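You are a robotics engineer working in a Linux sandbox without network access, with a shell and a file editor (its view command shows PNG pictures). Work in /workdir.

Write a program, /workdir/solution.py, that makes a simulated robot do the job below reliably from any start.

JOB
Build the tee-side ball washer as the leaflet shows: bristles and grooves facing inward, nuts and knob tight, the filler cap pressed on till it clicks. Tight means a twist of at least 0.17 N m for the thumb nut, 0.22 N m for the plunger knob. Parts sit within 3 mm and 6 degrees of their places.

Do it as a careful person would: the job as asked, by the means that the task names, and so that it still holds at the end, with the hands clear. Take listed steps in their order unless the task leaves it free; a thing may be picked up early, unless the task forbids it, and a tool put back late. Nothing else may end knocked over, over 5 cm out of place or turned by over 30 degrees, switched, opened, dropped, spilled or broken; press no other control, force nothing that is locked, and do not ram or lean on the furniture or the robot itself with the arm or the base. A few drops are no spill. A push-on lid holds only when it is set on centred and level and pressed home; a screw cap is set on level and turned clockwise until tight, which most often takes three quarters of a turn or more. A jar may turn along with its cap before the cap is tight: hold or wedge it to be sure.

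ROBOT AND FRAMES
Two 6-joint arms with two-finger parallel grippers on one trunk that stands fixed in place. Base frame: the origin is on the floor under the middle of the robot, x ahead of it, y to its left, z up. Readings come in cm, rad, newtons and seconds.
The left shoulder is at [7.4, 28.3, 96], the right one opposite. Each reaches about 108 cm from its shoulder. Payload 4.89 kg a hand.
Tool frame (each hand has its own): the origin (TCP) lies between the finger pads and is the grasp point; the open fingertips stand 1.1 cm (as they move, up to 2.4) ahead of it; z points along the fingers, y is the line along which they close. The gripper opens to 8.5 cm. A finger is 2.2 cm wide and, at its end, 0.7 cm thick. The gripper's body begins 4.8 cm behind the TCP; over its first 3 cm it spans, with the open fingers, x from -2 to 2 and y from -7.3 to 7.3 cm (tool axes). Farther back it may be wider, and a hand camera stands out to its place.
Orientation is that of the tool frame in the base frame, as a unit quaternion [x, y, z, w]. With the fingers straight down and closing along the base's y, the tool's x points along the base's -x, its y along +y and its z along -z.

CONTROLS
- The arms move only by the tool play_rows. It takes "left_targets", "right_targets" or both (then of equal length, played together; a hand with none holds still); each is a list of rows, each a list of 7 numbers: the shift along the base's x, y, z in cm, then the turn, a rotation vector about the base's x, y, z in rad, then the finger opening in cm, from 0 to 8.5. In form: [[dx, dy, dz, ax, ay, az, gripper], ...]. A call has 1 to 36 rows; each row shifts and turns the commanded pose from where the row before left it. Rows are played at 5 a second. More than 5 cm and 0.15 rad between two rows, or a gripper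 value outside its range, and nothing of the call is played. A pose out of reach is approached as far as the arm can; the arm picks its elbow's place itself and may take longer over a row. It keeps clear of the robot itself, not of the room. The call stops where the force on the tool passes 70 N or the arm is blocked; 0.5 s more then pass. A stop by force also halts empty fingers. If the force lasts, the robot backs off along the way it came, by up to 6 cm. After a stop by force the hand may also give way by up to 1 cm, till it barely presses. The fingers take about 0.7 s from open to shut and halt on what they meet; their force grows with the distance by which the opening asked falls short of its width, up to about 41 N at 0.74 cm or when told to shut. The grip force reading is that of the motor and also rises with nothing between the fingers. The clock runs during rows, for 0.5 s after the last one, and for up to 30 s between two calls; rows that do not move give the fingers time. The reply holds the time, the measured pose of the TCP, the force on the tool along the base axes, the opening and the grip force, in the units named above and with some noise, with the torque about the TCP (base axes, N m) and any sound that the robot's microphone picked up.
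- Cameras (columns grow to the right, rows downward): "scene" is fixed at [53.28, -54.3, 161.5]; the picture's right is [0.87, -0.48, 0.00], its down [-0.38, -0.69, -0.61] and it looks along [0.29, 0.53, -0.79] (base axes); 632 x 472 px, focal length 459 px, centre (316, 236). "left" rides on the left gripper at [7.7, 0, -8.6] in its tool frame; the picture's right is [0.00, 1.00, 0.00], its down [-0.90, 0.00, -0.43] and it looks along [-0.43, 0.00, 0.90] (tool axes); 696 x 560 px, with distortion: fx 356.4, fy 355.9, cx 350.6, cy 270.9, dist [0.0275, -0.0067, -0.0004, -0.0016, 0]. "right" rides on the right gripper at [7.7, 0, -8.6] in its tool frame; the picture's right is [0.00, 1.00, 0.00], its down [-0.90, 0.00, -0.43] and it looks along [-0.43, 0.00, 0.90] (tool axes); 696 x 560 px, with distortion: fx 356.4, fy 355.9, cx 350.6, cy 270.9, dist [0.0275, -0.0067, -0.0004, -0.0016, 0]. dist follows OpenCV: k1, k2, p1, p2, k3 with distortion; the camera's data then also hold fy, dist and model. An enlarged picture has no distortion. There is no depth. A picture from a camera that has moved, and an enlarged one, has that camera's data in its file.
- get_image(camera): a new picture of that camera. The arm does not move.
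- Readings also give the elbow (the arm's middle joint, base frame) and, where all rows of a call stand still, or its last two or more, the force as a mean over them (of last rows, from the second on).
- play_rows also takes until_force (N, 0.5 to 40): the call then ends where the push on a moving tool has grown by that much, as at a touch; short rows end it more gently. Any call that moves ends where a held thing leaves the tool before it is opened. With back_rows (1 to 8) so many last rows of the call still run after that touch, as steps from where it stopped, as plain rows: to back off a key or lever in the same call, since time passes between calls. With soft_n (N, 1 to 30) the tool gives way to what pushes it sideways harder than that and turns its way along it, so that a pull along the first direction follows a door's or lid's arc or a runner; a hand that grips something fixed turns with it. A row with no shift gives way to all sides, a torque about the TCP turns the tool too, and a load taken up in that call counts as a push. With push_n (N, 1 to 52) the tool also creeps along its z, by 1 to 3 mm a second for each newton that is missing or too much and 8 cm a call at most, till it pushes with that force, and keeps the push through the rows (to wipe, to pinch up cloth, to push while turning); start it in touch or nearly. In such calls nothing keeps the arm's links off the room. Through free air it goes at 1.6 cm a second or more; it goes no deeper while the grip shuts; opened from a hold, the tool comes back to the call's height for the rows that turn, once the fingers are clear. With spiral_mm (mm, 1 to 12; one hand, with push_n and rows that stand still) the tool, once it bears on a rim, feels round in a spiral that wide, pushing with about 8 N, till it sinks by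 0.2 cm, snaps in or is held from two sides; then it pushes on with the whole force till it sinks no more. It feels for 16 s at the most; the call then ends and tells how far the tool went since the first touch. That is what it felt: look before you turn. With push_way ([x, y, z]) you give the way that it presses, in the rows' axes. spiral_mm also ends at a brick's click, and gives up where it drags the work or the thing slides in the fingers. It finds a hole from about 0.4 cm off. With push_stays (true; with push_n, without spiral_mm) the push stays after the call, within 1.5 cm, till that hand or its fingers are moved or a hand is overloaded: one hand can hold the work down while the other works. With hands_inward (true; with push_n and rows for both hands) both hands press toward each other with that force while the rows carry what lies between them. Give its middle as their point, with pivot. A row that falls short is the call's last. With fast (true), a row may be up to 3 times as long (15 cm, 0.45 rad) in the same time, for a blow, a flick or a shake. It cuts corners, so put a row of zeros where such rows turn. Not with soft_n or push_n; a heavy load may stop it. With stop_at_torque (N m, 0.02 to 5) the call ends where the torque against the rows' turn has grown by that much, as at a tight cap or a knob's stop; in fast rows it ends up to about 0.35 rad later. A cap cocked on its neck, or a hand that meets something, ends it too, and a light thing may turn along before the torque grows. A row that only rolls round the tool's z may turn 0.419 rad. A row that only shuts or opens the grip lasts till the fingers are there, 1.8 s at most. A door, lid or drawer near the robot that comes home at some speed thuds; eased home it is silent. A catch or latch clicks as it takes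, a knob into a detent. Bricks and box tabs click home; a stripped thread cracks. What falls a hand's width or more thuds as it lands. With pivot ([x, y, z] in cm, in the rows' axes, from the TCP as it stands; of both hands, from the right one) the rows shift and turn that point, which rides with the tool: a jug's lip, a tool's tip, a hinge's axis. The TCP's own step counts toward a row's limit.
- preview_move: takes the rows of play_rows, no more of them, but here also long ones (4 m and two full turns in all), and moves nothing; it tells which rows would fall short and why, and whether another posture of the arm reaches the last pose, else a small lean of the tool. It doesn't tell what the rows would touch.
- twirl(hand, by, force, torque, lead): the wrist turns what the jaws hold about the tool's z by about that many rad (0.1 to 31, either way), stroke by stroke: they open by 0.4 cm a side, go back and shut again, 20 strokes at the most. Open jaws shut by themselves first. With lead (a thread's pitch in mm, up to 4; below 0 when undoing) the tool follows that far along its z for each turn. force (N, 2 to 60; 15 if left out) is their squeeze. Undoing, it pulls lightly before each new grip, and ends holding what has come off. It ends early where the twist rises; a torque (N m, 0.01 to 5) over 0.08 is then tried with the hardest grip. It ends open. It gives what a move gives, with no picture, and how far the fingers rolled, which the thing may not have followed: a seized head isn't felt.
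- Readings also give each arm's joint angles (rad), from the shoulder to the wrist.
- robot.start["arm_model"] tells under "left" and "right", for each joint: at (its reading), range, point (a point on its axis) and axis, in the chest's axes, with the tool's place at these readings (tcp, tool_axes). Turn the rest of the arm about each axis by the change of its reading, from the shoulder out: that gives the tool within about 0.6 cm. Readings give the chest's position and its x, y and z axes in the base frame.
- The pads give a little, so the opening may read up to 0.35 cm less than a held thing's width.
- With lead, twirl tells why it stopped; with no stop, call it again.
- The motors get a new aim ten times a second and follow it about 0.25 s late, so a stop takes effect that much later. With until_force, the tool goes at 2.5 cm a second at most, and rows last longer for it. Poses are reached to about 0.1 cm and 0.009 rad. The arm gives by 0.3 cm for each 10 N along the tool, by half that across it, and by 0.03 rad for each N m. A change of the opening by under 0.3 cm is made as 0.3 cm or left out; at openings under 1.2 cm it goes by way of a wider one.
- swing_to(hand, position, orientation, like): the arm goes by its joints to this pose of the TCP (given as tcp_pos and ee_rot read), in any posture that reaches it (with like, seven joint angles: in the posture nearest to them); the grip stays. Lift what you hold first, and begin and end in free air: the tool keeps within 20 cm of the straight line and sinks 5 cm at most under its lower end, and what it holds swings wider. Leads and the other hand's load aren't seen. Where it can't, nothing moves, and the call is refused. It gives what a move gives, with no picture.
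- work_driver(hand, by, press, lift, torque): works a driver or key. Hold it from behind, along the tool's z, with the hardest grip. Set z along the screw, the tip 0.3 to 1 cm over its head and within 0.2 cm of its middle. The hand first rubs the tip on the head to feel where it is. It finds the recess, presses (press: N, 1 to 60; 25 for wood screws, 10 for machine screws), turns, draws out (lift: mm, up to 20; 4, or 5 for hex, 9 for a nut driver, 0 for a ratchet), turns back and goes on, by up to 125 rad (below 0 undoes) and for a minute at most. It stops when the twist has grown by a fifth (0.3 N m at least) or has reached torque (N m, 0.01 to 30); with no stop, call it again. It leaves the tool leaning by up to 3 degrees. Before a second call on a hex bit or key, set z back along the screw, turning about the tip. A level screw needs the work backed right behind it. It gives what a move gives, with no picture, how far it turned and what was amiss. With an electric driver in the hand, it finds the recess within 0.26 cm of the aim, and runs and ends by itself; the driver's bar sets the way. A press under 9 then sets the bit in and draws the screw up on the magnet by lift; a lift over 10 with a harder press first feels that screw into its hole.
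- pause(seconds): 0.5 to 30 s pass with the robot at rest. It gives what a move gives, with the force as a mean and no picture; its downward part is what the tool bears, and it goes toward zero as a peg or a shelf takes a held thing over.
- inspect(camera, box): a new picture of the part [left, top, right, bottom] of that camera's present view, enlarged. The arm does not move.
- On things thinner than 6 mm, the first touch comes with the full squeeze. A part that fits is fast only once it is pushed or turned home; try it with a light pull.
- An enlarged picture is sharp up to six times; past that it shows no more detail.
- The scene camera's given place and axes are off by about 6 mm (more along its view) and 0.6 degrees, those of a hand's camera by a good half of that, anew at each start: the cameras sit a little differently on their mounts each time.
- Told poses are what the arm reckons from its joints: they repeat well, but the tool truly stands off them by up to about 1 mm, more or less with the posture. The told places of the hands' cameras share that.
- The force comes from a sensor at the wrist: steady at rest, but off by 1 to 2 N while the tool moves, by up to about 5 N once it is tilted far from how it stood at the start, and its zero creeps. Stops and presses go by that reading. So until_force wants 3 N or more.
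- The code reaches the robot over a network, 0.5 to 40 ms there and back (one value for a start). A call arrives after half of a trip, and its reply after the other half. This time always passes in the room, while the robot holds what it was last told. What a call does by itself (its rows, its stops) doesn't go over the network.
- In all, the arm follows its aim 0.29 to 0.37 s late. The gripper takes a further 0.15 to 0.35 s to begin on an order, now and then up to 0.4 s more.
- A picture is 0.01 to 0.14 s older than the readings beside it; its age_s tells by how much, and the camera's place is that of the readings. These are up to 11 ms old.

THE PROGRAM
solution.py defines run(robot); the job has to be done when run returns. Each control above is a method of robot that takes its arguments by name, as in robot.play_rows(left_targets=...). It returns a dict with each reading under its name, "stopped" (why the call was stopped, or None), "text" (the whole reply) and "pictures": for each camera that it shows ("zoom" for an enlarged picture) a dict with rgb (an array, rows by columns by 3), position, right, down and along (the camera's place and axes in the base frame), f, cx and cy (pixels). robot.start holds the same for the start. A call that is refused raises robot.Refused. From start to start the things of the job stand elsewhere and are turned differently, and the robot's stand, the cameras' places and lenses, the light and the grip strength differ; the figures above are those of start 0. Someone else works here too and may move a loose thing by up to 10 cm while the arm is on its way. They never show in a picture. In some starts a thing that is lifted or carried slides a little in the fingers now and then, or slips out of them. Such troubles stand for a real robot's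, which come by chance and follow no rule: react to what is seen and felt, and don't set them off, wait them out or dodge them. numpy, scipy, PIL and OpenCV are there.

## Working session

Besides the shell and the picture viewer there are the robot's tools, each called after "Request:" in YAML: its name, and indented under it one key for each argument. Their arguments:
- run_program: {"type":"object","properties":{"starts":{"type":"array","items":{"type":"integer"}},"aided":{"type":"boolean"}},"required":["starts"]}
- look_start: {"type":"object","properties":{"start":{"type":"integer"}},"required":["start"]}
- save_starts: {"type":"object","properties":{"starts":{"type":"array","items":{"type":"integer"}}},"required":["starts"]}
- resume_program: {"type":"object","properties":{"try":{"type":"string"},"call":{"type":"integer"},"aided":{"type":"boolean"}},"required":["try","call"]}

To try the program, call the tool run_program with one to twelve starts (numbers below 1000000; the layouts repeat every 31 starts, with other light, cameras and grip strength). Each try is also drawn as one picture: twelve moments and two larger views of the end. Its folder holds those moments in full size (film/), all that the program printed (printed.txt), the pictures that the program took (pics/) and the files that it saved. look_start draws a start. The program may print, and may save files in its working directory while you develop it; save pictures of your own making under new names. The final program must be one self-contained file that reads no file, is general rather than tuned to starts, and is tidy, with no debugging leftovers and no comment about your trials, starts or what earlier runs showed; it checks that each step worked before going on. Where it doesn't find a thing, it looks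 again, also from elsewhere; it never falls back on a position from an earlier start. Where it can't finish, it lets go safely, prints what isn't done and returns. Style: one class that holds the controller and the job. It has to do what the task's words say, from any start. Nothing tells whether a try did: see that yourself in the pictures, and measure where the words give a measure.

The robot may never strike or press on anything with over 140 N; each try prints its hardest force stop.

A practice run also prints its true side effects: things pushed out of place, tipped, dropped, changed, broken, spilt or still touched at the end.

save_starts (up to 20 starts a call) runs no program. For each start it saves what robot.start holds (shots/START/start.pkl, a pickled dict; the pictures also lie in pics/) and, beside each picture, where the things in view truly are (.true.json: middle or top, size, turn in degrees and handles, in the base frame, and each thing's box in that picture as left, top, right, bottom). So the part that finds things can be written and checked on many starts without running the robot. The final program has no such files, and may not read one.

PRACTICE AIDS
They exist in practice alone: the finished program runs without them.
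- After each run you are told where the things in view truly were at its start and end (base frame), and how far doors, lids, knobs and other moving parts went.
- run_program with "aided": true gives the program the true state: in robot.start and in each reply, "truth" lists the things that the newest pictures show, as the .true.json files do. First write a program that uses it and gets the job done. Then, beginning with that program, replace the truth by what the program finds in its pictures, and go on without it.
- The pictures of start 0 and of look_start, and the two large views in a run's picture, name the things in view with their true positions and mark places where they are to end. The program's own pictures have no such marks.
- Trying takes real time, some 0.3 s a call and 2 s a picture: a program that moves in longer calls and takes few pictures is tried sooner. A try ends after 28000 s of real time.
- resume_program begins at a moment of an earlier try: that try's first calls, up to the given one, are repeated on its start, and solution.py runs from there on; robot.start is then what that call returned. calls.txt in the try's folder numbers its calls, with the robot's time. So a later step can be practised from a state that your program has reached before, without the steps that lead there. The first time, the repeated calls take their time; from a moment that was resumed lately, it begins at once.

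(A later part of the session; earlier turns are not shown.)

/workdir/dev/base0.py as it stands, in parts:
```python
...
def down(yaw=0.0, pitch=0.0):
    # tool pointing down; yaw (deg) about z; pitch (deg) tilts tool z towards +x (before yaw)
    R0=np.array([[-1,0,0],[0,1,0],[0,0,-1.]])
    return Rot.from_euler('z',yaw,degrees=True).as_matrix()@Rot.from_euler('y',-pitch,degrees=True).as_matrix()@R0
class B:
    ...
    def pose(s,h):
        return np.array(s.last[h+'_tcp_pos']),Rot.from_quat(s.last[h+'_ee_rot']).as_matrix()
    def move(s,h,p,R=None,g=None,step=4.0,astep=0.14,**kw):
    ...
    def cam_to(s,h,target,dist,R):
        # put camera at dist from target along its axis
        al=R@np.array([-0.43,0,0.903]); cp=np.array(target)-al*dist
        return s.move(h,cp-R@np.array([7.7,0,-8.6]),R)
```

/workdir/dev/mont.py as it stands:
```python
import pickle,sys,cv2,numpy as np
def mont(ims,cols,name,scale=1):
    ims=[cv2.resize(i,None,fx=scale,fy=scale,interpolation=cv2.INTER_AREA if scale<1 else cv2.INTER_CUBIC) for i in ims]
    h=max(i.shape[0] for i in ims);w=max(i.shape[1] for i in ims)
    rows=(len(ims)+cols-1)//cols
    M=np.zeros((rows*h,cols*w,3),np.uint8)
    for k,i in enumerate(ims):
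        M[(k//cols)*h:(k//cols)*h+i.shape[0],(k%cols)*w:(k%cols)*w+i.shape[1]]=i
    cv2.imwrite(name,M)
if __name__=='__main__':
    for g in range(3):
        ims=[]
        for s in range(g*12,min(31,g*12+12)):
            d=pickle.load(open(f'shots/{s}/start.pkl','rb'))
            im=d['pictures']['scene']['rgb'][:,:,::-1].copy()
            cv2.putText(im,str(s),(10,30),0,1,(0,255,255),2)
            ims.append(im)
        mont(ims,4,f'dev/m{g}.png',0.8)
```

View /workdir/dev/l0.png

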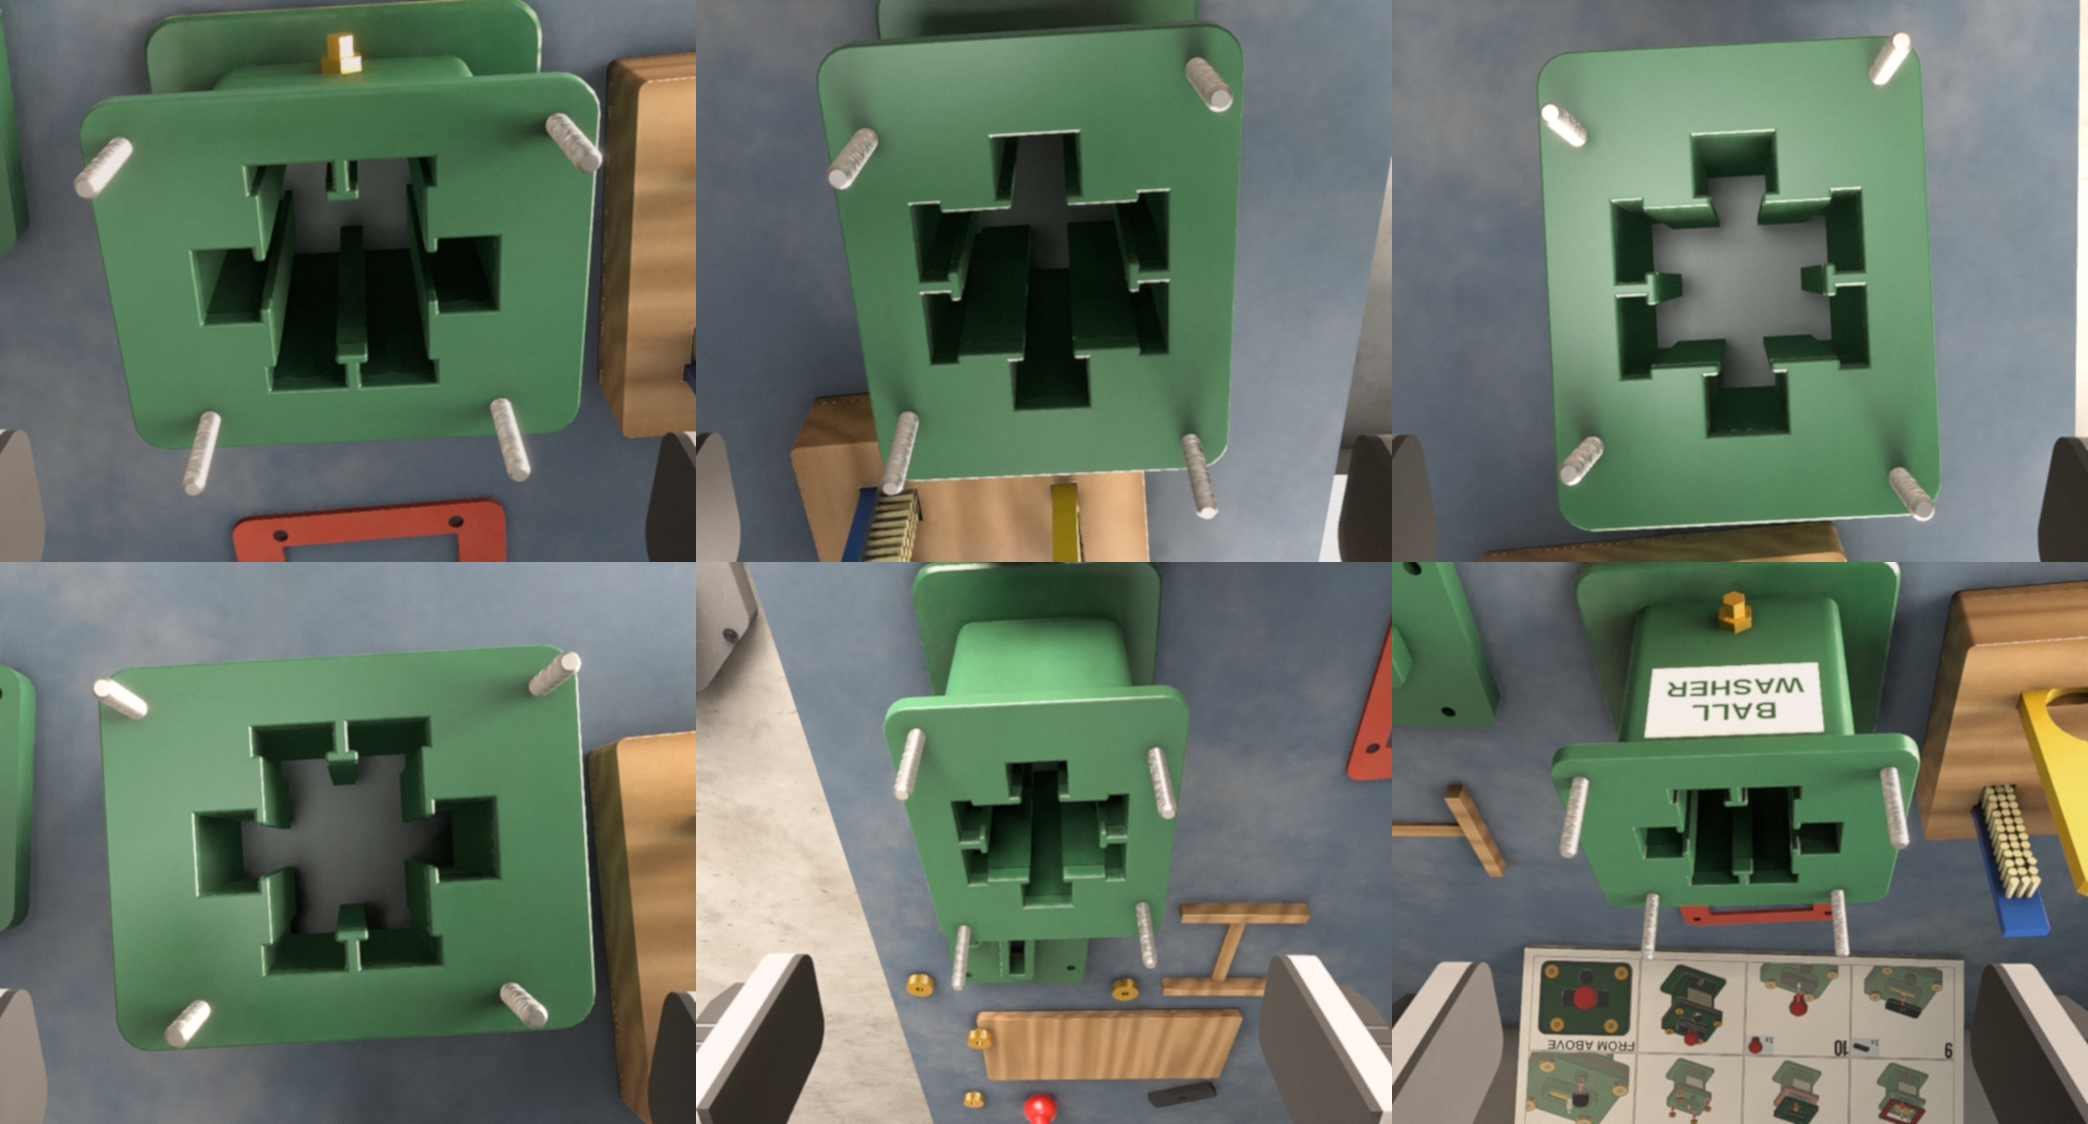

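```bash
cd /workdir; cat > dev/vis.py <<'E'
import numpy as np, cv2, json, glob
from types import SimpleNamespace as NS
from scipy.spatial.transform import Rotation as Rot
from scipy.optimize import least_squares
from scipy.ndimage import map_coordinates, gaussian_filter1d
def load(png):
    j=json.load(open(png[:-4]+'.json')); j['rgb']=cv2.imread(png)[:,:,::-1].copy(); return j
def mkview(pic,X=None):
    R=np.array([pic['right'],pic['down'],pic['along']],float).T
    R=Rot.from_matrix(R).as_matrix()
    v=NS(rgb=pic['rgb'],R0=R,p0=np.array(pic['position'],float),R=R,p=np.array(pic['position'],float),f=np.array([pic['f'],pic.get('fy',pic['f'])]),c=np.array([pic['cx'],pic['cy']])+PIXOFF,dist=np.array(pic.get('dist',[0]*5),float))
    if X is not None: setx(v,X)
    return v
PIXOFF=-0.5
def setx(v,X):
    v.p=v.p0+v.R0@X[:3]; v.R=v.R0@Rot.from_rotvec(X[3:6]).as_matrix()
def proj(v,P):
    q=(np.asarray(P,float)-v.p)@v.R; z=np.maximum(q[...,2],1e-3); x=q[...,0]/z;y=q[...,1]/z
    if v.dist.any():
        k1,k2,p1,p2,k3=v.dist; r2=np.minimum(x*x+y*y,3); k=1+r2*(k1+r2*(k2+r2*k3))
        x,y=x*k+2*p1*x*y+p2*(r2+2*x*x),y*k+p1*(r2+2*y*y)+2*p2*x*y
    return np.stack([x,y],-1)*v.f+v.c
def rays(v,uv):
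    n=(np.asarray(uv,float).reshape(-1,2)-v.c)/v.f
    if v.dist.any(): n=cv2.undistortPoints(n[:,None],np.eye(3),v.dist)[:,0]
    d=np.c_[n,np.ones(len(n))]@v.R.T
    return d/np.linalg.norm(d,axis=1,keepdims=True)
def onz(v,uv,z):
    d=rays(v,uv); return v.p+d*((z-v.p[2])/d[:,2])[:,None]
def rz(a): return Rot.from_euler('z',a).as_matrix()
def rect(v,p,R,hx,hy,res=50):
    xs=np.arange(-hx*res,hx*res)/res; ys=-np.arange(-hy*res,hy*res)/res
    X,Y=np.meshgrid(xs,ys); P=p+X[...,None]*R[:,0]+Y[...,None]*R[:,1]
    uv=proj(v,P).astype(np.float32)
    return cv2.remap(v.rgb,uv[...,0],uv[...,1],cv2.INTER_CUBIC)
def grid(im,hx,hy,res,step=1.0):
    im=im.copy(); ov=im.copy()
    for x in np.arange(-int(hx),int(hx)+1e-6,step):
        cv2.line(ov,(int(round((x+hx)*res)),0),(int(round((x+hx)*res)),im.shape[0]),(255,255,0),1); cv2.putText(im,f'{x:g}',(int((x+hx)*res)+2,12),0,0.4,(255,255,255),1)
    for y in np.arange(-int(hy),int(hy)+1e-6,step):
        cv2.line(ov,(0,int(round((hy-y)*res))),(im.shape[1],int(round((hy-y)*res))),(255,255,0),1); cv2.putText(im,f'{y:g}',(2,int((hy-y)*res)-2),0,0.4,(255,255,255),1)
    return cv2.addWeighted(im,0.7,ov,0.3,0)
def save(n,im): cv2.imwrite(n,np.ascontiguousarray(im[:,:,::-1]))
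E
cat > dev/sift_cal.py <<'E'
import sys; sys.path.insert(0,'/workdir/dev')
from vis import *
def siftcal(fs,verbose=True):
    vs=[mkview(load(f)) for f in fs]
    sift=cv2.SIFT_create(contrastThreshold=0.015)
    ks=[]
    for v in vs:
        g=cv2.cvtColor(v.rgb,cv2.COLOR_RGB2GRAY); k,d=sift.detectAndCompute(g,None); ks.append((np.array([p.pt for p in k])-0.25,d))
    M=[]
    bf=cv2.BFMatcher()
    for i in range(len(vs)):
        for j in range(i+1,len(vs)):
            if np.linalg.norm(vs[i].p-vs[j].p)<2: continue
            m=[a for a,b in bf.knnMatch(ks[i][1],ks[j][1],k=2) if a.distance<0.7*b.distance]
            if len(m)<5: continue
            a=ks[i][0][[x.queryIdx for x in m]]; b=ks[j][0][[x.trainIdx for x in m]]
            ok=np.linalg.norm(a-b,axis=1)>3
            if ok.sum()>3: M.append((i,j,a[ok],b[ok]))
    def res(X):
        for v in vs: setx(v,X)
        out=[]
        for i,j,a,b in M:
            da=rays(vs[i],a); db=rays(vs[j],b); t=vs[j].p-vs[i].p; t/=np.linalg.norm(t)
            n=np.cross(t,da); n2=np.cross(t,db)
            out.append(np.sum(n*db,1)/np.sqrt((np.sum(n*n,1)+np.sum(n2*n2,1))/2)*356)
        return np.concatenate(out)
    X=np.zeros(6)
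    for sc in [4,1.5,0.5]:
        X=least_squares(res,X,loss='cauchy',f_scale=sc,x_scale=[1,1,1,.05,.05,.05]).x
        r=res(X)
        if verbose: print(np.round(X,4),len(r),np.median(abs(r)),np.mean(abs(r)<1))
    return X
if __name__=='__main__':
    siftcal(sorted(glob.glob(sys.argv[1]))[1:])
E
python3 dev/sift_cal.py 'runs/006_start9/pics/*_left.png'
```

```text
[ 0.1877 -0.1012  0.1176  0.0074 -0.0026 -0.0023] 5163 1.0595447402925655 0.49215572341661823
[ 0.1894 -0.115   0.2719  0.007  -0.0026 -0.0022] 5163 1.050036018681168 0.4927367809413132
[ 0.1883 -0.1249  0.3207  0.0067 -0.0026 -0.0023] 5163 1.049111237089967 0.4925430950997482
```

```bash
cd /workdir; cat > dev/t1.py <<'E'
import sys; sys.path.insert(0,'/workdir/dev')
from vis import *
X=np.array([0.1883,-0.1249,0.2,0.0067,-0.0026,-0.0023])
fs=sorted(glob.glob('runs/006_start9/pics/*_zoom.png'))
R=rz(np.radians(-87))
for z in [85.0,85.4,85.8,86.2]:
    ims=[rect(mkview(load(fs[i]),X),np.array([72.2,19.3,z]),R,8,6.5,40).astype(float) for i in [0,2,4,7,10]]
    s=np.std(ims,0).mean(2); print(z,s[60:-60,60:-60].mean())
z=85.6
a=rect(mkview(load(fs[6]),X),np.array([72.2,19.3,z]),R,8,6.5,100)
save('dev/a.png',grid(a,8,6.5,100))
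E
python3 dev/t1.py
```

```text
85.0 15.148674451772303
85.4 13.088151055631544
85.8 11.660745145703599
86.2 14.443087766663487
```

View /workdir/dev/a.png

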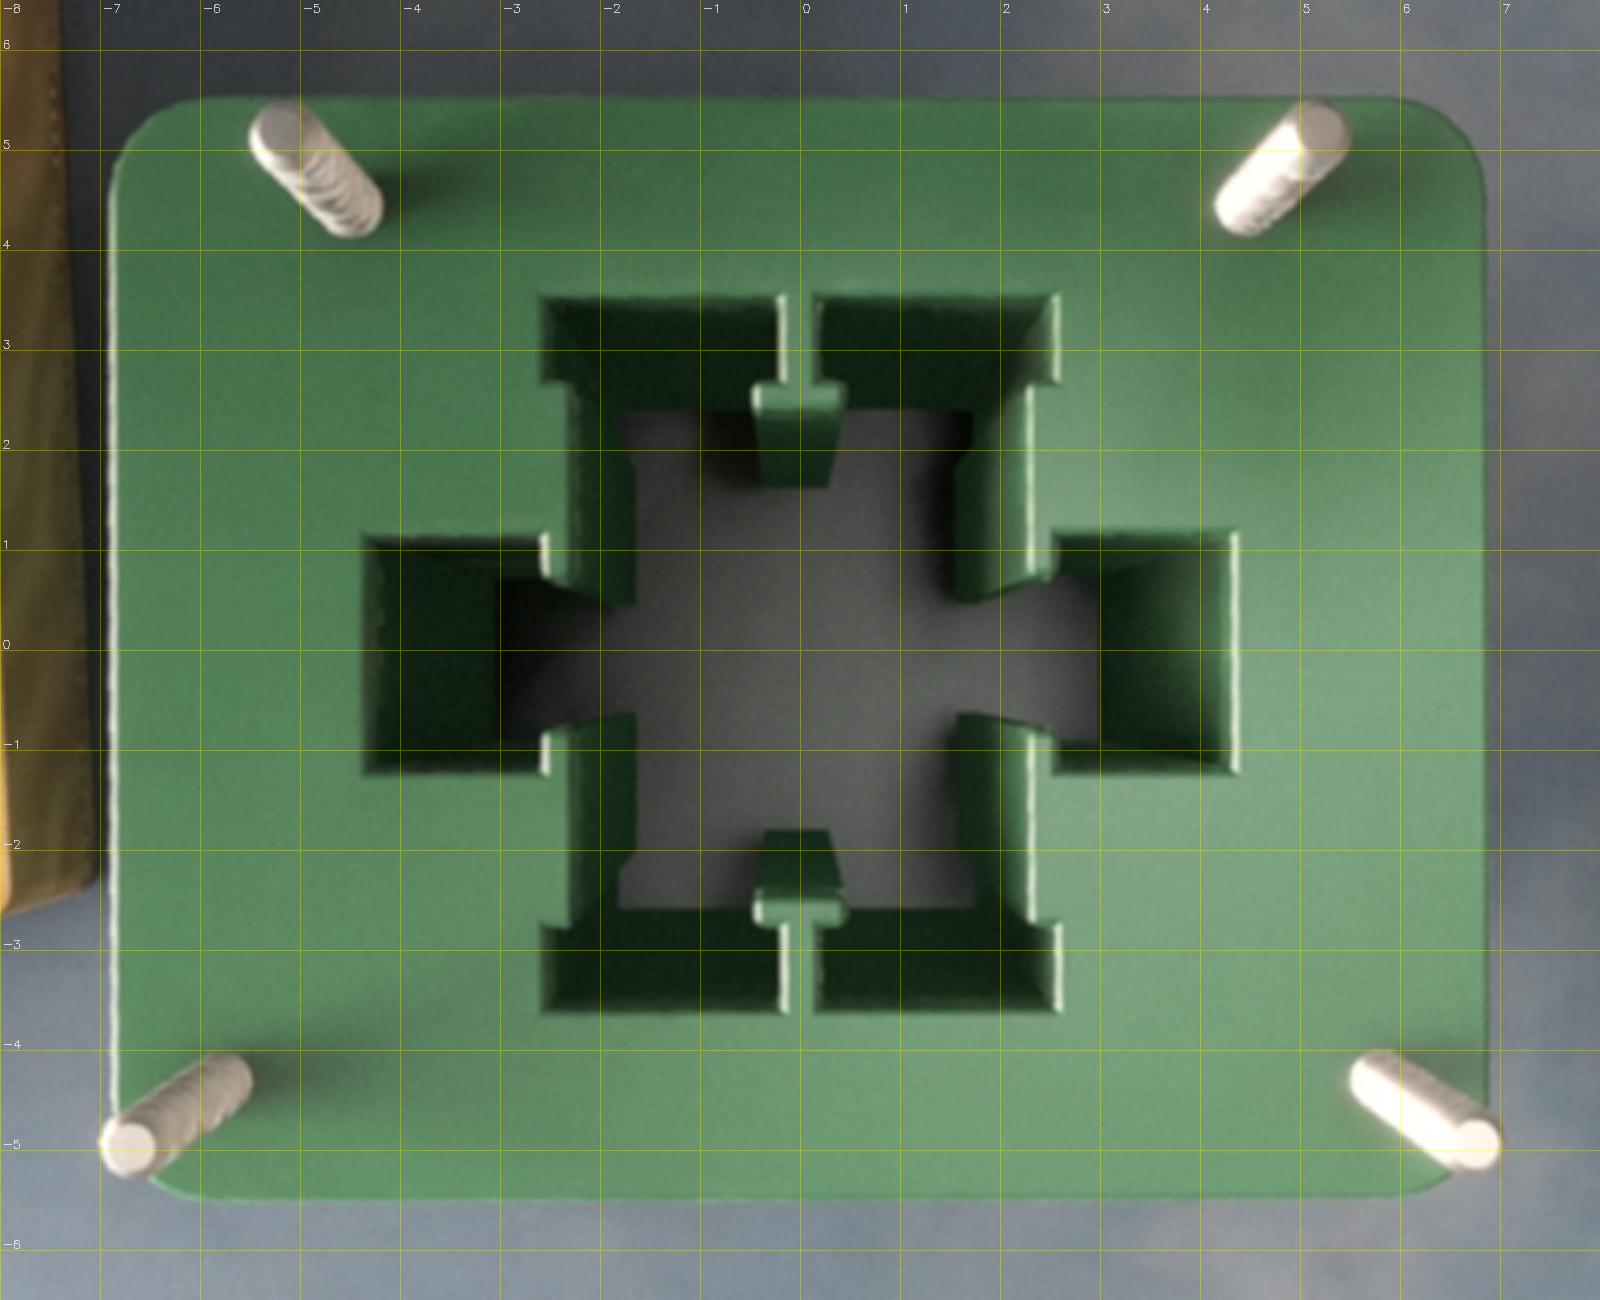

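```bash
cd /workdir; cat >> dev/base0.py <<'E'
def zoom_on(b,cam,pt,rad):
    p,R=b.pose(cam); c=p+R@np.array([7.6,0,-8.7]); al=R@np.array([-0.43,0,0.903]); ri=R[:,1]; dn=np.cross(al,ri)
    P=b.r.start['pictures'].get(cam) if 'pictures' in b.r.start else None
    d=np.array(pt)-c; z=d@al; u=350.6+356*(d@ri)/z; v=270.9+356*(d@dn)/z; r=356*rad/z
    H,W=560,696
    return b.r.inspect(camera=cam,box=[int(max(0,u-r*1.24)),int(max(0,v-r)),int(min(W,u+r*1.24)),int(min(H,v+r))])
def tr(r):
    T={}
    for t in r.get('truth',[]): T.setdefault(t['name'],[]).append(t)
    return T
def show(r,h,tag=''):
    print(tag,r['clock'],r[h+'_tcp_pos'],'F',r[h+'_force'],'T',r[h+'_ft_torque'],'op',r[h+'_opening'],'gf',r[h+'_grip_force'],r['stopped'],[l for l in r['text'].split('\n') if not l.startswith(('left','right','clock','chest'))])
def still(b,h,n=3,g=None,**kw):
    if g is not None: b.grip[h]=g
    b.last=b.r.play_rows(**{h+'_targets':[[0,0,0,0,0,0,b.grip[h]]]*n},**kw); return b.last
E
cat dev/base0.py > solution.py; cat >> solution.py <<'E'
def run(robot):
    b=B(robot); h='left'
    b.move('right',[45,-50,112],down(0))
    def look(c,yaw,pitch,dist,rad):
        b.cam_to(h,c,dist,down(yaw,pitch)); still(b,h,1); return zoom_on(b,h,c,rad)
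    c=[74.5,41,84]
    for yaw,pitch,dist in [(0,0,30),(0,-20,30),(90,0,30),(-90,0,30),(6,30,32),(96,35,34),(-84,20,34),(150,0,30)]: look(c,yaw,pitch,dist,13)
    b.move(h,[66,10,105],down(0))
    c=[70.2,-0.8,76]
    for yaw,pitch,dist in [(0,0,24),(0,-15,24),(90,0,24),(-90,0,26),(-90,-15,28),(0,30,24)]: look(c,yaw,pitch,dist,8)
    b.move(h,[66,10,105],down(0))
    c=[95.5,20.8,74.3]
    for yaw,pitch,dist in [(0,10,30),(-90,0,36),(40,0,36)]: look(c,yaw,pitch,dist,8)
    b.move(h,[66,10,105],down(0))
    # touch the table
    b.move(h,[64,8,90],down(0),g=0)
    r=b.move(h,[63,8.5,79],down(0)); r=still(b,h); show(r,h)
    robot.get_image(camera=h)
    r=b.move(h,[63,8.5,75.5],step=0.15,until_force=4); show(r,h,'touch')
    r=still(b,h); show(r,h)
    r=b.move(h,[63,8.5,95]); r=still(b,h); show(r,h)
    # tub
    a=np.radians(-87); ey=np.array([-np.sin(a),np.cos(a),0]); c=np.array([72.2,19.3,0])-3.93*ey
    b.move(h,c+[0,0,95],down(-87),g=4.6); r=still(b,h); show(r,h)
    r=b.move(h,c+[0,0,85.3],step=0.5,until_force=8); show(r,h)
    robot.get_image(camera=h)
    r=still(b,h,g=0); show(r,h,'grip')
    r=b.move(h,c+[0,0,87],step=0.5); r=still(b,h); show(r,h,'lifted')
    print(tr(robot.get_image(camera='scene'))['washer tub'])
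    r=b.move(h,c+[-3,-6,87],down(-87-40),step=1.5,astep=0.1); r=still(b,h); show(r,h,'moved')
    print(tr(robot.get_image(camera='scene'))['washer tub'])
    r=b.move(h,c+[-3,-6,85],step=0.2,until_force=12); show(r,h,'down')
    r=still(b,h,g=4.6); show(r,h)
    r=b.move(h,c+[-3,-6,100]); 
    print(tr(robot.get_image(camera='scene'))['washer tub'])
    h='right'
    b.move('left',[50,40,112],down(0))
    for c,rad in [([88.2,-33,74.5],5),([64,-34,74.5],2.5),([71.8,-34.9,76],3.5)]:
        for yaw,pitch,dist in [(0,0,24),(90,0,24),(-90,0,24),(0,35,24)]: look(c,yaw,pitch,dist,rad)
    b.move(h,[70,-25,110],down(0)); robot.get_image(camera=h)
E
```

```text
(no output)
```

Request:
run_program:
  starts: [9]
  aided: true

```text
start 9: the program ran to its end; ended at 167 s after 117 calls; force stops 0; side effects: none; picture: runs/007_start9/film.png
truly, at the start (base frame, cm): washer tub middle [72.2, 19.3, 81.5], turned -87.0 degrees; brush strip middle [77.5, 48.8, 80.4], turned -84.0 degrees; brush strip middle [78.0, 43.9, 80.4], turned -84.0 degrees; brush strip middle [78.5, 38.9, 80.4], turned -84.0 degrees; brush strip middle [79.0, 33.9, 80.4], turned -84.0 degrees; guide rail middle [69.8, 49.1, 80.4], turned -84.0 degrees; guide rail middle [70.2, 44.6, 80.4], turned -84.0 degrees; ball paddle middle [71.1, 35.6, 82.8], turned -84.0 degrees; lid gasket middle [95.5, 20.8, 74.2], turned 96.0 degrees; washer cover middle [70.2, -0.8, 75.6], turned -92.0 degrees; splash bumper middle [88.2, -33.0, 74.4], turned -153.0 degrees; thumb nut middle [79.4, -10.1, 74.5], turned 155.0 degrees; thumb nut middle [64.0, -34.0, 74.5], turned 132.0 degrees; thumb nut middle [66.0, -17.3, 75.5], turned 127.0 degrees; thumb nut middle [61.3, -9.4, 74.5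], turned 131.0 degrees; plunger knob middle [71.8, -34.9, 76.0], turned -150.0 degrees
truly, at the end (base frame, cm): washer tub middle [67.8, 13.3, 81.5], turned -106.0 degrees; lid gasket middle [95.5, 20.8, 74.2], turned 96.0 degrees; washer cover middle [70.0, -2.0, 75.6], turned -91.0 degrees; splash bumper middle [88.2, -33.0, 74.4], turned -153.0 degrees; thumb nut middle [79.4, -10.1, 74.5], turned 155.0 degrees; thumb nut middle [64.0, -34.0, 74.5], turned 132.0 degrees; thumb nut middle [66.0, -17.3, 75.5], turned 127.0 degrees; thumb nut middle [61.3, -9.4, 74.5], turned 131.0 degrees; plunger knob middle [71.8, -34.9, 76.0], turned -150.0 degrees; filler cap middle [96.6, -11.7, 74.6], turned 51.0 degrees; parts board middle [78.5, -21.1, 74.5], turned -89.0 degrees; brush block middle [74.6, 41.0, 76.0], turned -84.0 degrees; gasket rest middle [87.5, -4.5, 74.6], turned -90.0 degrees
 76.9 [63.0, 8.5, 78.96] F [-0.1, -0.4, 1.0] T [0.07, -0.01, 0.01] op 0.0 gf 16.6 None []
STOP stopped in row 21 (left hand): the force on the tool changed by as much as was asked; the commanded pose now lies on the row's line, as far along as the tool got
touch 81.7 [63.03, 8.49, 76.38] F [0.0, -0.3, 1.4] T [0.06, -0.02, 0.01] op 0.0 gf 16.7 stopped in row 21 (left hand): the force on the tool changed by as much as was asked; the commanded pose now lies on the row's line, as far along as the tool got ["stopped in row 21 (left hand): the force on the tool changed by as much as was asked; the commanded pose now lies on the row's line, as far along as the tool got"]
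 82.9 [63.03, 8.49, 76.38] F [0.0, -0.2, 1.1] T [0.05, 0.0, 0.01] op 0.0 gf 16.9 None []
 85.9 [62.96, 8.48, 94.95] F [0.2, -0.5, -0.1] T [0.09, 0.03, -0.01] op 0.0 gf 16.9 None []
 90.1 [68.18, 19.09, 94.99] F [-0.3, -0.7, 0.7] T [0.09, -0.07, 0.0] op 4.64 gf 0.0 None []
 94.8 [68.24, 19.09, 85.36] F [0.3, -0.3, 0.5] T [0.06, 0.04, 0.03] op 4.64 gf 0.0 None []
grip 96.7 [68.28, 19.09, 85.38] F [2.7, 0.0, 0.9] T [0.01, -0.23, 0.05] op 2.92 gf 21.1 None []
lifted 99.7 [68.22, 19.03, 87.04] F [0.9, -0.5, -10.3] T [-0.05, 0.12, 0.08] op 2.99 gf 21.4 None []
[{'name': 'washer tub', 'centre': [71.5, 19.2, 82.3], 'size': [15.0, 12.0, 15.1], 'yaw': -87.0, 'tilt': 9, 'foot_top_z': [73.9, 90.7]}]
moved 103.3 [65.42, 13.32, 87.25] F [1.4, 3.6, -6.6] T [0.11, 0.03, 0.33] op 3.02 gf 20.9 None []
[{'name': 'washer tub', 'centre': [69.5, 12.4, 83.1], 'size': [15.0, 12.0, 15.1], 'yaw': -122.0, 'tilt': 16, 'foot_top_z': [73.8, 92.5]}]
STOP stopped in row 5 (left hand): the force on the tool changed by as much as was asked; the commanded pose now lies on the row's line, as far along as the tool got
down 104.7 [65.51, 13.33, 87.34] F [2.0, 1.6, -9.3] T [0.07, 0.07, 0.27] op 3.02 gf 21.1 stopped in row 5 (left hand): the force on the tool changed by as much as was asked; the commanded pose now lies on the row's line, as far along as the tool got ["stopped in row 5 (left hand): the force on the tool changed by as much as was asked; the commanded pose now lies on the row's line, as far along as the tool got"]
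 107.1 [65.52, 13.61, 87.47] F [-2.0, 7.7, -1.2] T [0.22, 0.07, 0.3] op 4.64 gf 0.9 None []
[{'name': 'washer tub', 'centre': [67.8, 13.3, 81.5], 'size': [15.0, 12.0, 15.1], 'yaw': -106.0, 'tilt': 0, 'foot_top_z': [74.0, 89.1]}]
```

```bash
cd /workdir; python3 - <<'E'
import sys; sys.path.insert(0,'dev')
from mont import *
import glob
fs=sorted(glob.glob('runs/007_start9/pics/*.png'))[3:]
print([f[-13:] for f in fs])
ims=[cv2.imread(f) for f in fs]
mont([ims[i] for i in [1,4,5,6,13,17]],3,'dev/l0.png')
mont([ims[i] for i in [22,25,26,29,30,33]],3,'dev/l1.png',0.8)
E
```

```text
['/004_zoom.png', '/008_zoom.png', '/011_zoom.png', '/015_zoom.png', '/019_zoom.png', '/022_zoom.png', '/026_zoom.png', '/029_zoom.png', '/034_zoom.png', '/037_zoom.png', '/041_zoom.png', '/045_zoom.png', '/048_zoom.png', '/052_zoom.png', '/057_zoom.png', '/060_zoom.png', '/064_zoom.png', '/070_left.png', '/081_left.png', '085_scene.png', '088_scene.png', '092_scene.png', '/097_zoom.png', '/100_zoom.png', '/104_zoom.png', '/107_zoom.png', '/111_zoom.png', '/114_zoom.png', '/118_zoom.png', '/121_zoom.png', '/124_zoom.png', '/128_zoom.png', '/131_zoom.png', '/135_zoom.png', '137_right.png']
```

View /workdir/dev/l0.png

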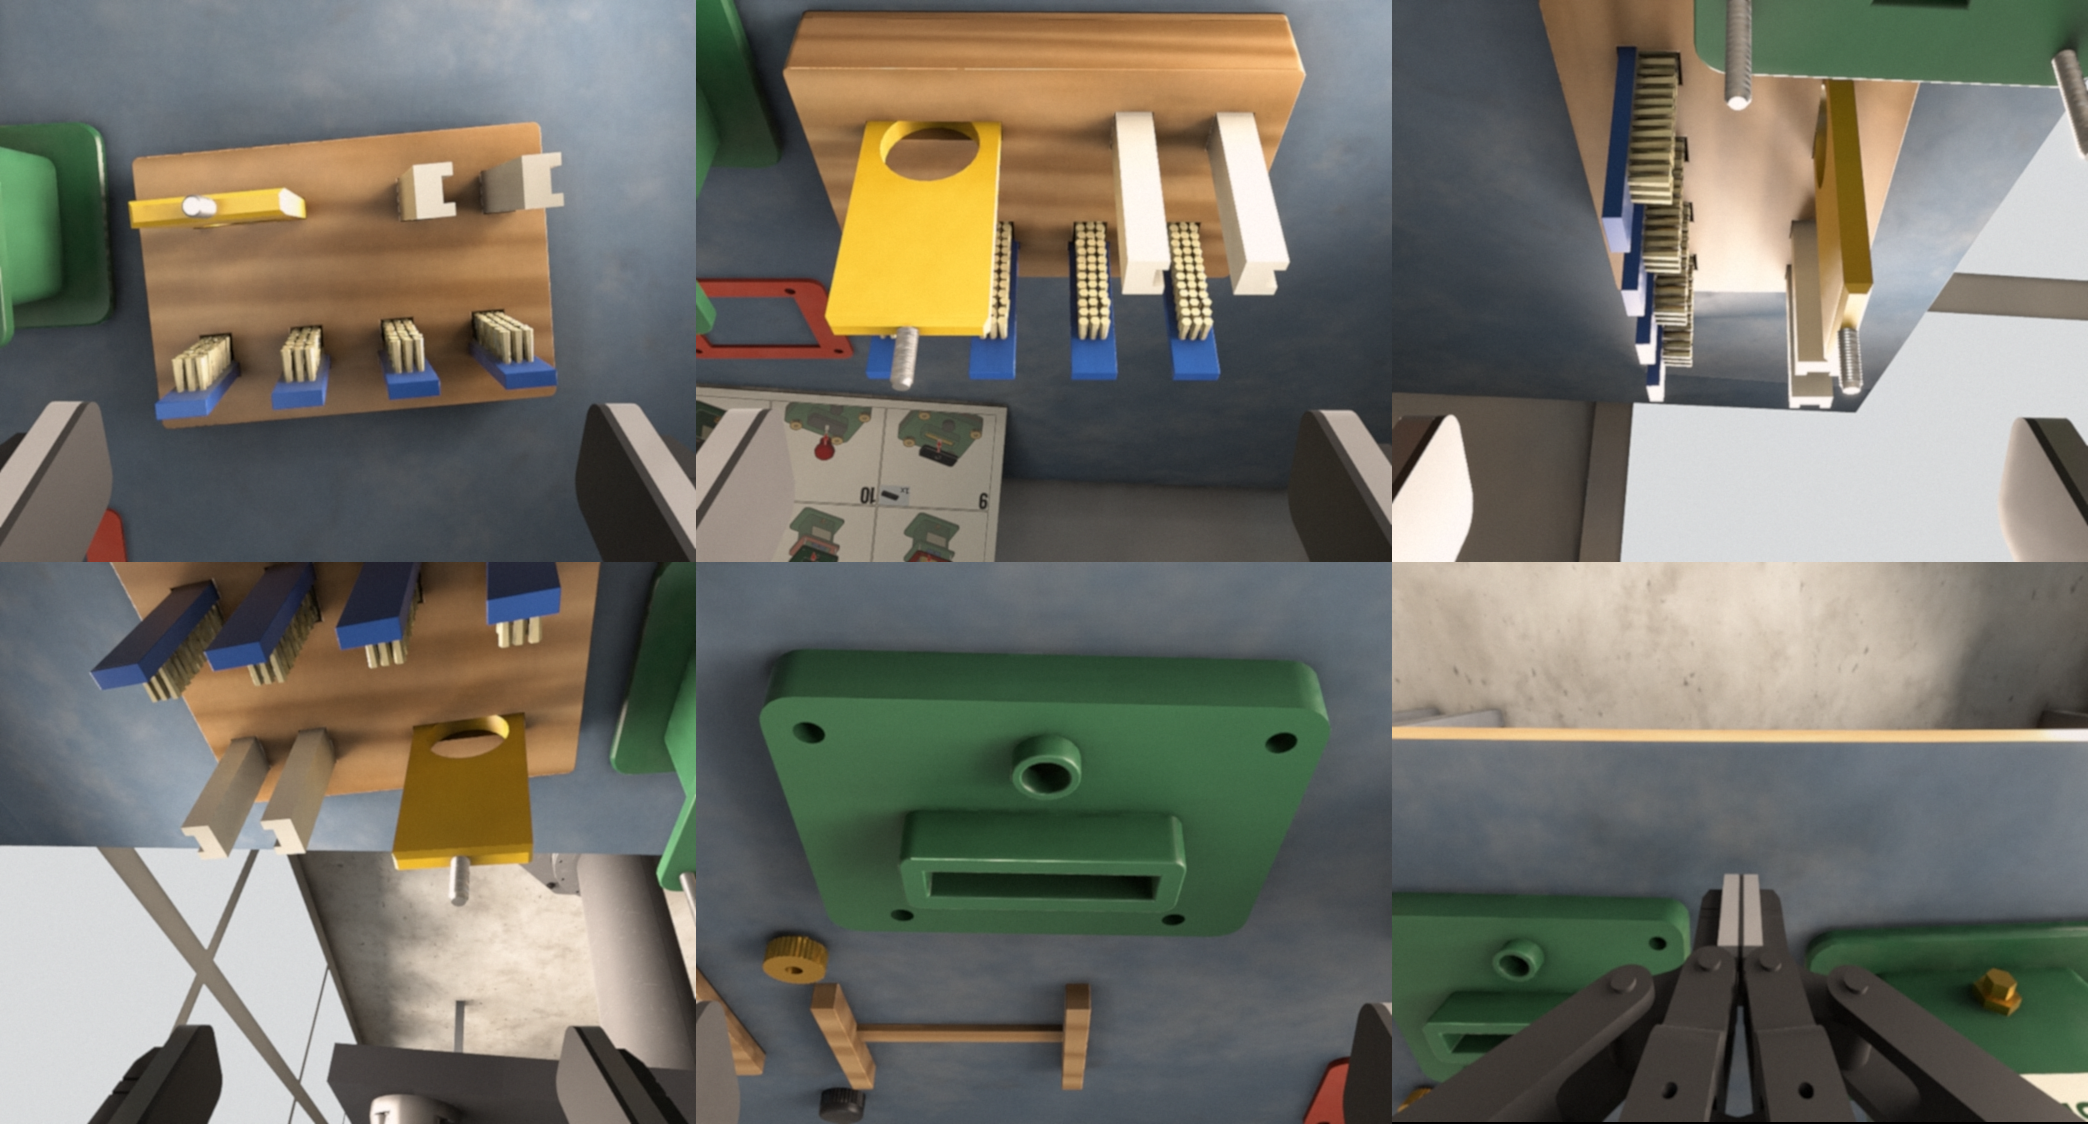

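View /workdir/dev/l1.png

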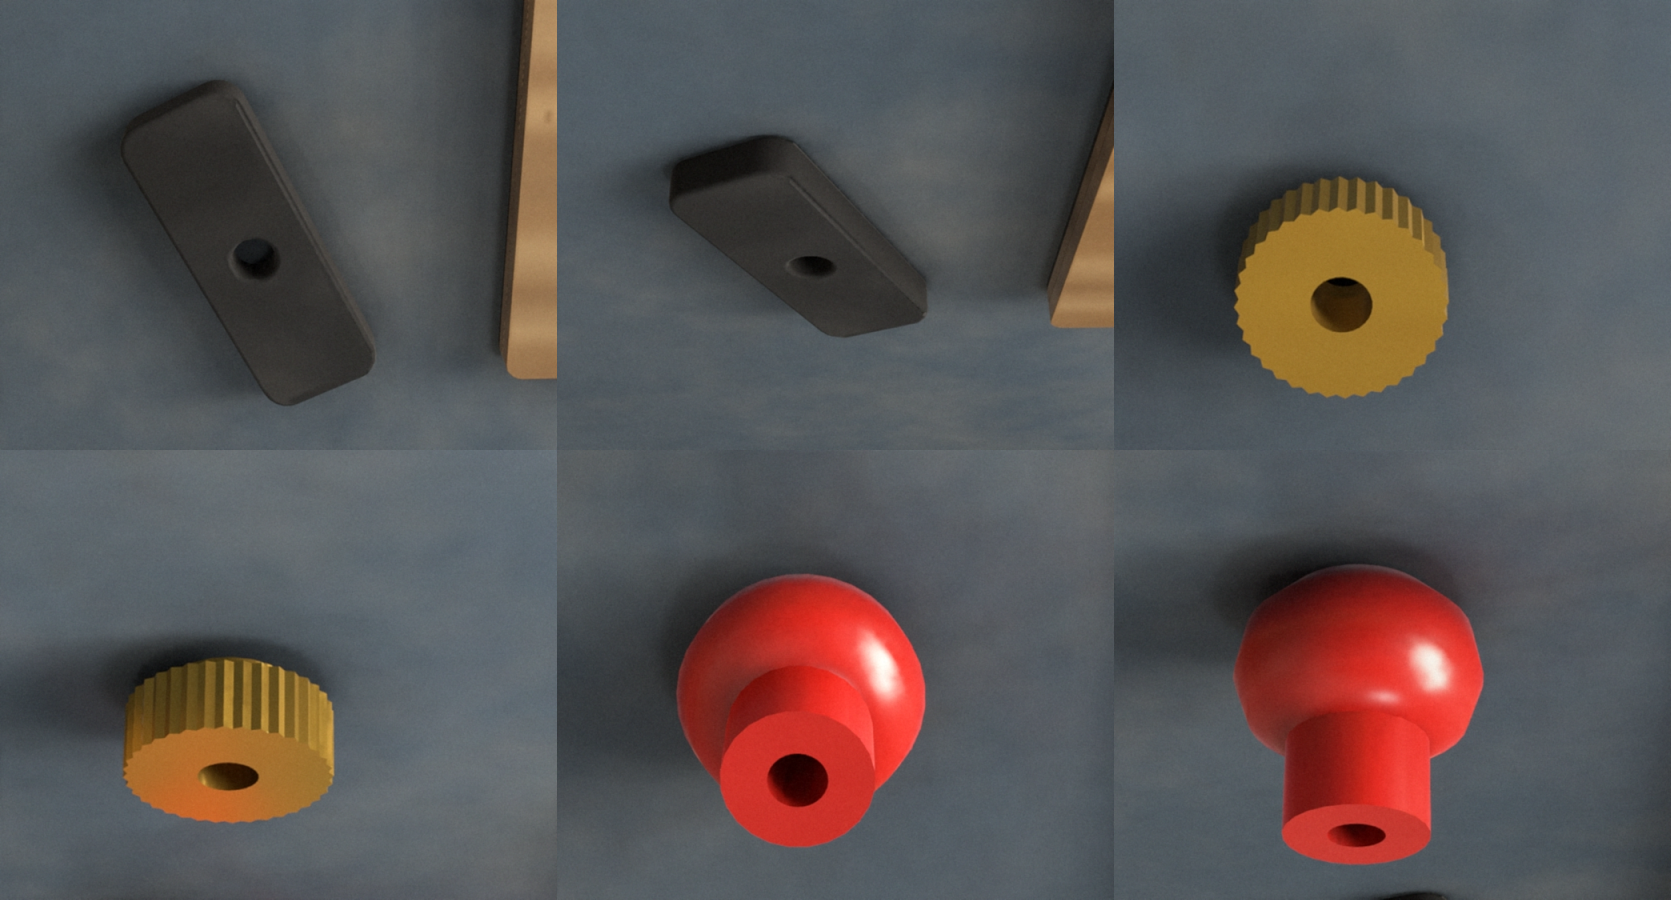

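```bash
cd /workdir; cat > dev/fit0.py <<'E'
import sys; sys.path.insert(0,'/workdir/dev')
from vis import *
def seg(a,b,step=0.25,trim=0.12):
    a=np.array(a,float);b=np.array(b,float);L=np.linalg.norm(b-a);t=(b-a)/L
    n=max(1,int((L-2*trim)/step)); s=trim+(np.arange(n)+.5)*(L-2*trim)/n
    return a+s[:,None]*t,np.tile(t,(n,1))
def search(v,P,T,rad):
    uv=proj(v,P); t=proj(v,P+0.01*T)-uv; t/=np.linalg.norm(t,axis=1,keepdims=True)+1e-9; n=np.c_[-t[:,1],t[:,0]]
    s=np.arange(-rad-3,rad+3.01,0.5)
    if not hasattr(v,'im'): v.im=v.rgb.astype(np.float32)
    prof=0
    for k in (-2,0,2):
        q=(uv[:,None]+s[None,:,None]*n[:,None]+k*t[:,None]).astype(np.float32)
        prof=prof+cv2.remap(v.im,q[...,0],q[...,1],cv2.INTER_LINEAR,borderMode=cv2.BORDER_REPLICATE)/3
    g=np.linalg.norm(gaussian_filter1d(prof,1.5,axis=1,order=1),axis=2)
    w=g*np.exp(-0.5*(s/rad)**2); w[:,abs(s)>rad]=0
    pk=np.zeros_like(g,bool); pk[:,1:-1]=(g[:,1:-1]>=g[:,:-2])&(g[:,1:-1]>g[:,2:])
    i=np.clip(np.argmax(w*pk,1),1,len(s)-2); r=np.arange(len(P))
    a,b,c=g[r,i-1],g[r,i],g[r,i+1]; off=s[i]+0.5*np.clip(0.5*(a-c)/(a-2*b+c-1e-9),-1,1)
    H,W=v.rgb.shape[:2]
    ok=(b>1.5)&pk[r,i]&(uv[:,0]>4)&(uv[:,0]<W-4)&(uv[:,1]>4)&(uv[:,1]<H-4)
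    return uv+off[:,None]*n,n,ok
def fit(views,model,x0,rads=(10,6,3,2),setv=None,prior=None,verbose=True):
    x=np.array(x0,float)
    for rad in rads:
        if setv: setv(x)
        obs=[search(v,*model(x,v),rad) for v in views]
        def res(x):
            if setv: setv(x)
            out=[np.sum((proj(v,model(x,v)[0])-q)*n,1)[ok] for v,(q,n,ok) in zip(views,obs)]
            if prior: out.append(prior(x))
            return np.concatenate(out)
        s=least_squares(res,x,loss='cauchy',f_scale=max(0.7,rad/4),x_scale='jac',max_nfev=15); x=s.x
    if verbose: print('n',len(s.fun),'med',np.median(abs(s.fun)).round(3))
    return x
def cyl(c,ax,r,h0,h1,cam,n=8):
    d=np.cross(ax,cam-c); d/=np.linalg.norm(d); hs=np.linspace(h0,h1,n)
    P=np.concatenate([c+s*r*d+hs[:,None]*ax for s in (1,-1)]); return P,np.tile(ax,(len(P),1))
def circ(c,r,n=24,a0=0,a1=2*np.pi):
    a=a0+(np.arange(n)+.5)*(a1-a0)/n
    return np.array(c)+r*np.c_[np.cos(a),np.sin(a),0*a],np.c_[-np.sin(a),np.cos(a),0*a]
def line(a,b,n):
    a=np.array(a,float);b=np.array(b,float); s=(np.arange(n)+.5)/n
    return a+s[:,None]*(b-a),np.tile((b-a)/np.linalg.norm(b-a),(n,1))
def cat(L): return np.concatenate([l[0] for l in L]),np.concatenate([l[1] for l in L])
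E
cat > dev/t2.py <<'E'
from fit0 import *
import vis
names='x y z yaw hx hy sy sx1 sx0 rx ry ax ay bx by r'.split()
def model(x,v):
    cx,cy,z,yaw,hx,hy,sy,sx1,sx0,rx,ry,ax,ay,bx,by,r=x[6:]
    R=rz(yaw); p=np.array([cx,cy,z]); cam=(v.p0-p)@R
    L=[]
    for s in (1,-1):
        L+=[line([-5.5,s*hy,0],[5.5,s*hy,0],24),line([s*hx,-4.2,0],[s*hx,4.2,0],20),line([s*rx,-.9,0],[s*rx,.9,0],8)]
        for t in (1,-1):
            L+=[line([t*.4,s*sy,0],[t*2.3,s*sy,0],8),line([t*sx1,s*2.85,0],[t*sx1,s*3.4,0],3),line([t*2.75,s*ry,0],[t*4.1,s*ry,0],6),line([t*sx0,s*1.0,0],[t*sx0,s*2.5,0],6)]
        L+=[cyl(np.array([s*ax,ay,0]),np.array([0,0,1.]),r,0.4,2.8,cam,10),cyl(np.array([s*bx,by,0]),np.array([0,0,1.]),r,0.4,2.8,cam,10)]
    P,T=cat(L); return P@R.T+p,T@R.T
fs=sorted(glob.glob('../runs/006_start9/pics/*_zoom.png'))
for po in (-0.5,):
  vis.PIXOFF=po
  views=[mkview(load(f)) for f in fs]
  x0=[0.1883,-0.1249,0.2,0.0067,-0.0026,-0.0023, 72.2,19.3,85.75,np.radians(-87),6.8,5.45,3.55,2.57,2.3,4.32,1.18,4.45,4.42,5.75,-4.25,0.3]
  x=fit(views,model,x0,setv=lambda x:[setx(v,x[:6]) for v in views])
  print(np.round(x[:6],4).tolist(),dict(zip(names,np.round(x[6:],3).tolist())),np.degrees(x[9]))
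  for v in views:
    setx(v,x[:6])
    y=fit([v],lambda y,v:model(np.r_[x[:6],y,x[10:]],v),x[6:10],rads=(3,2),verbose=False)
    print(np.round(y-x[6:10],3))
  views=[mkview(load(f)) for f in sorted(glob.glob('../runs/006_start9/pics/*_left.png'))[1:]]
  x=fit(views,model,x,rads=(3,2,1.5),setv=lambda x:[setx(v,x[:6]) for v in views])
  print(np.round(x[:6],4).tolist(),dict(zip(names,np.round(x[6:],3).tolist())),np.degrees(x[9]))
E
cd dev; time python3 t2.py
```

```text
n 3922 med 0.46
[0.1585, -0.1341, 0.2586, 0.0063, -0.0014, -0.0093] {'x': 72.173, 'y': 19.307, 'z': 85.788, 'yaw': -1.509, 'hx': 6.766, 'hy': 5.475, 'sy': 3.536, 'sx1': 2.514, 'sx0': 2.254, 'rx': 4.275, 'ry': 1.179, 'ax': 4.423, 'ay': 4.421, 'bx': 5.728, 'by': -4.21, 'r': 0.308} -86.48579920669039
[-0.057 -0.008  0.042 -0.003]
[-0.017 -0.006  0.08  -0.   ]
[-0.     0.001  0.025  0.001]
[ 0.008 -0.015  0.012  0.   ]
[ 0.036  0.002 -0.005  0.   ]
[-0.009  0.01  -0.017 -0.   ]
[-0.013  0.022  0.15  -0.   ]
[-0.001  0.004  0.006  0.   ]
[-0.005 -0.032 -0.037  0.001]
[0.007 0.017 0.141 0.001]
[-0.015 -0.007 -0.045  0.   ]
[-0.007 -0.004 -0.026  0.   ]
[ 0.006  0.016  0.029 -0.001]
[-0.021 -0.029  0.027 -0.003]
[ 0.008  0.003 -0.02  -0.001]
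n 3904 med 0.382
[0.1638, -0.1696, 0.1225, 0.0048, -0.0016, -0.0023] {'x': 72.183, 'y': 19.336, 'z': 85.766, 'yaw': -1.516, 'hx': 6.879, 'hy': 5.489, 'sy': 3.543, 'sx1': 2.505, 'sx0': 2.242, 'rx': 4.278, 'ry': 1.168, 'ax': 4.455, 'ay': 4.426, 'bx': 5.762, 'by': -4.243, 'r': 0.313} -86.84393554645511
real	0m11.669s
user	0m15.360s
sys	0m0.306s
```

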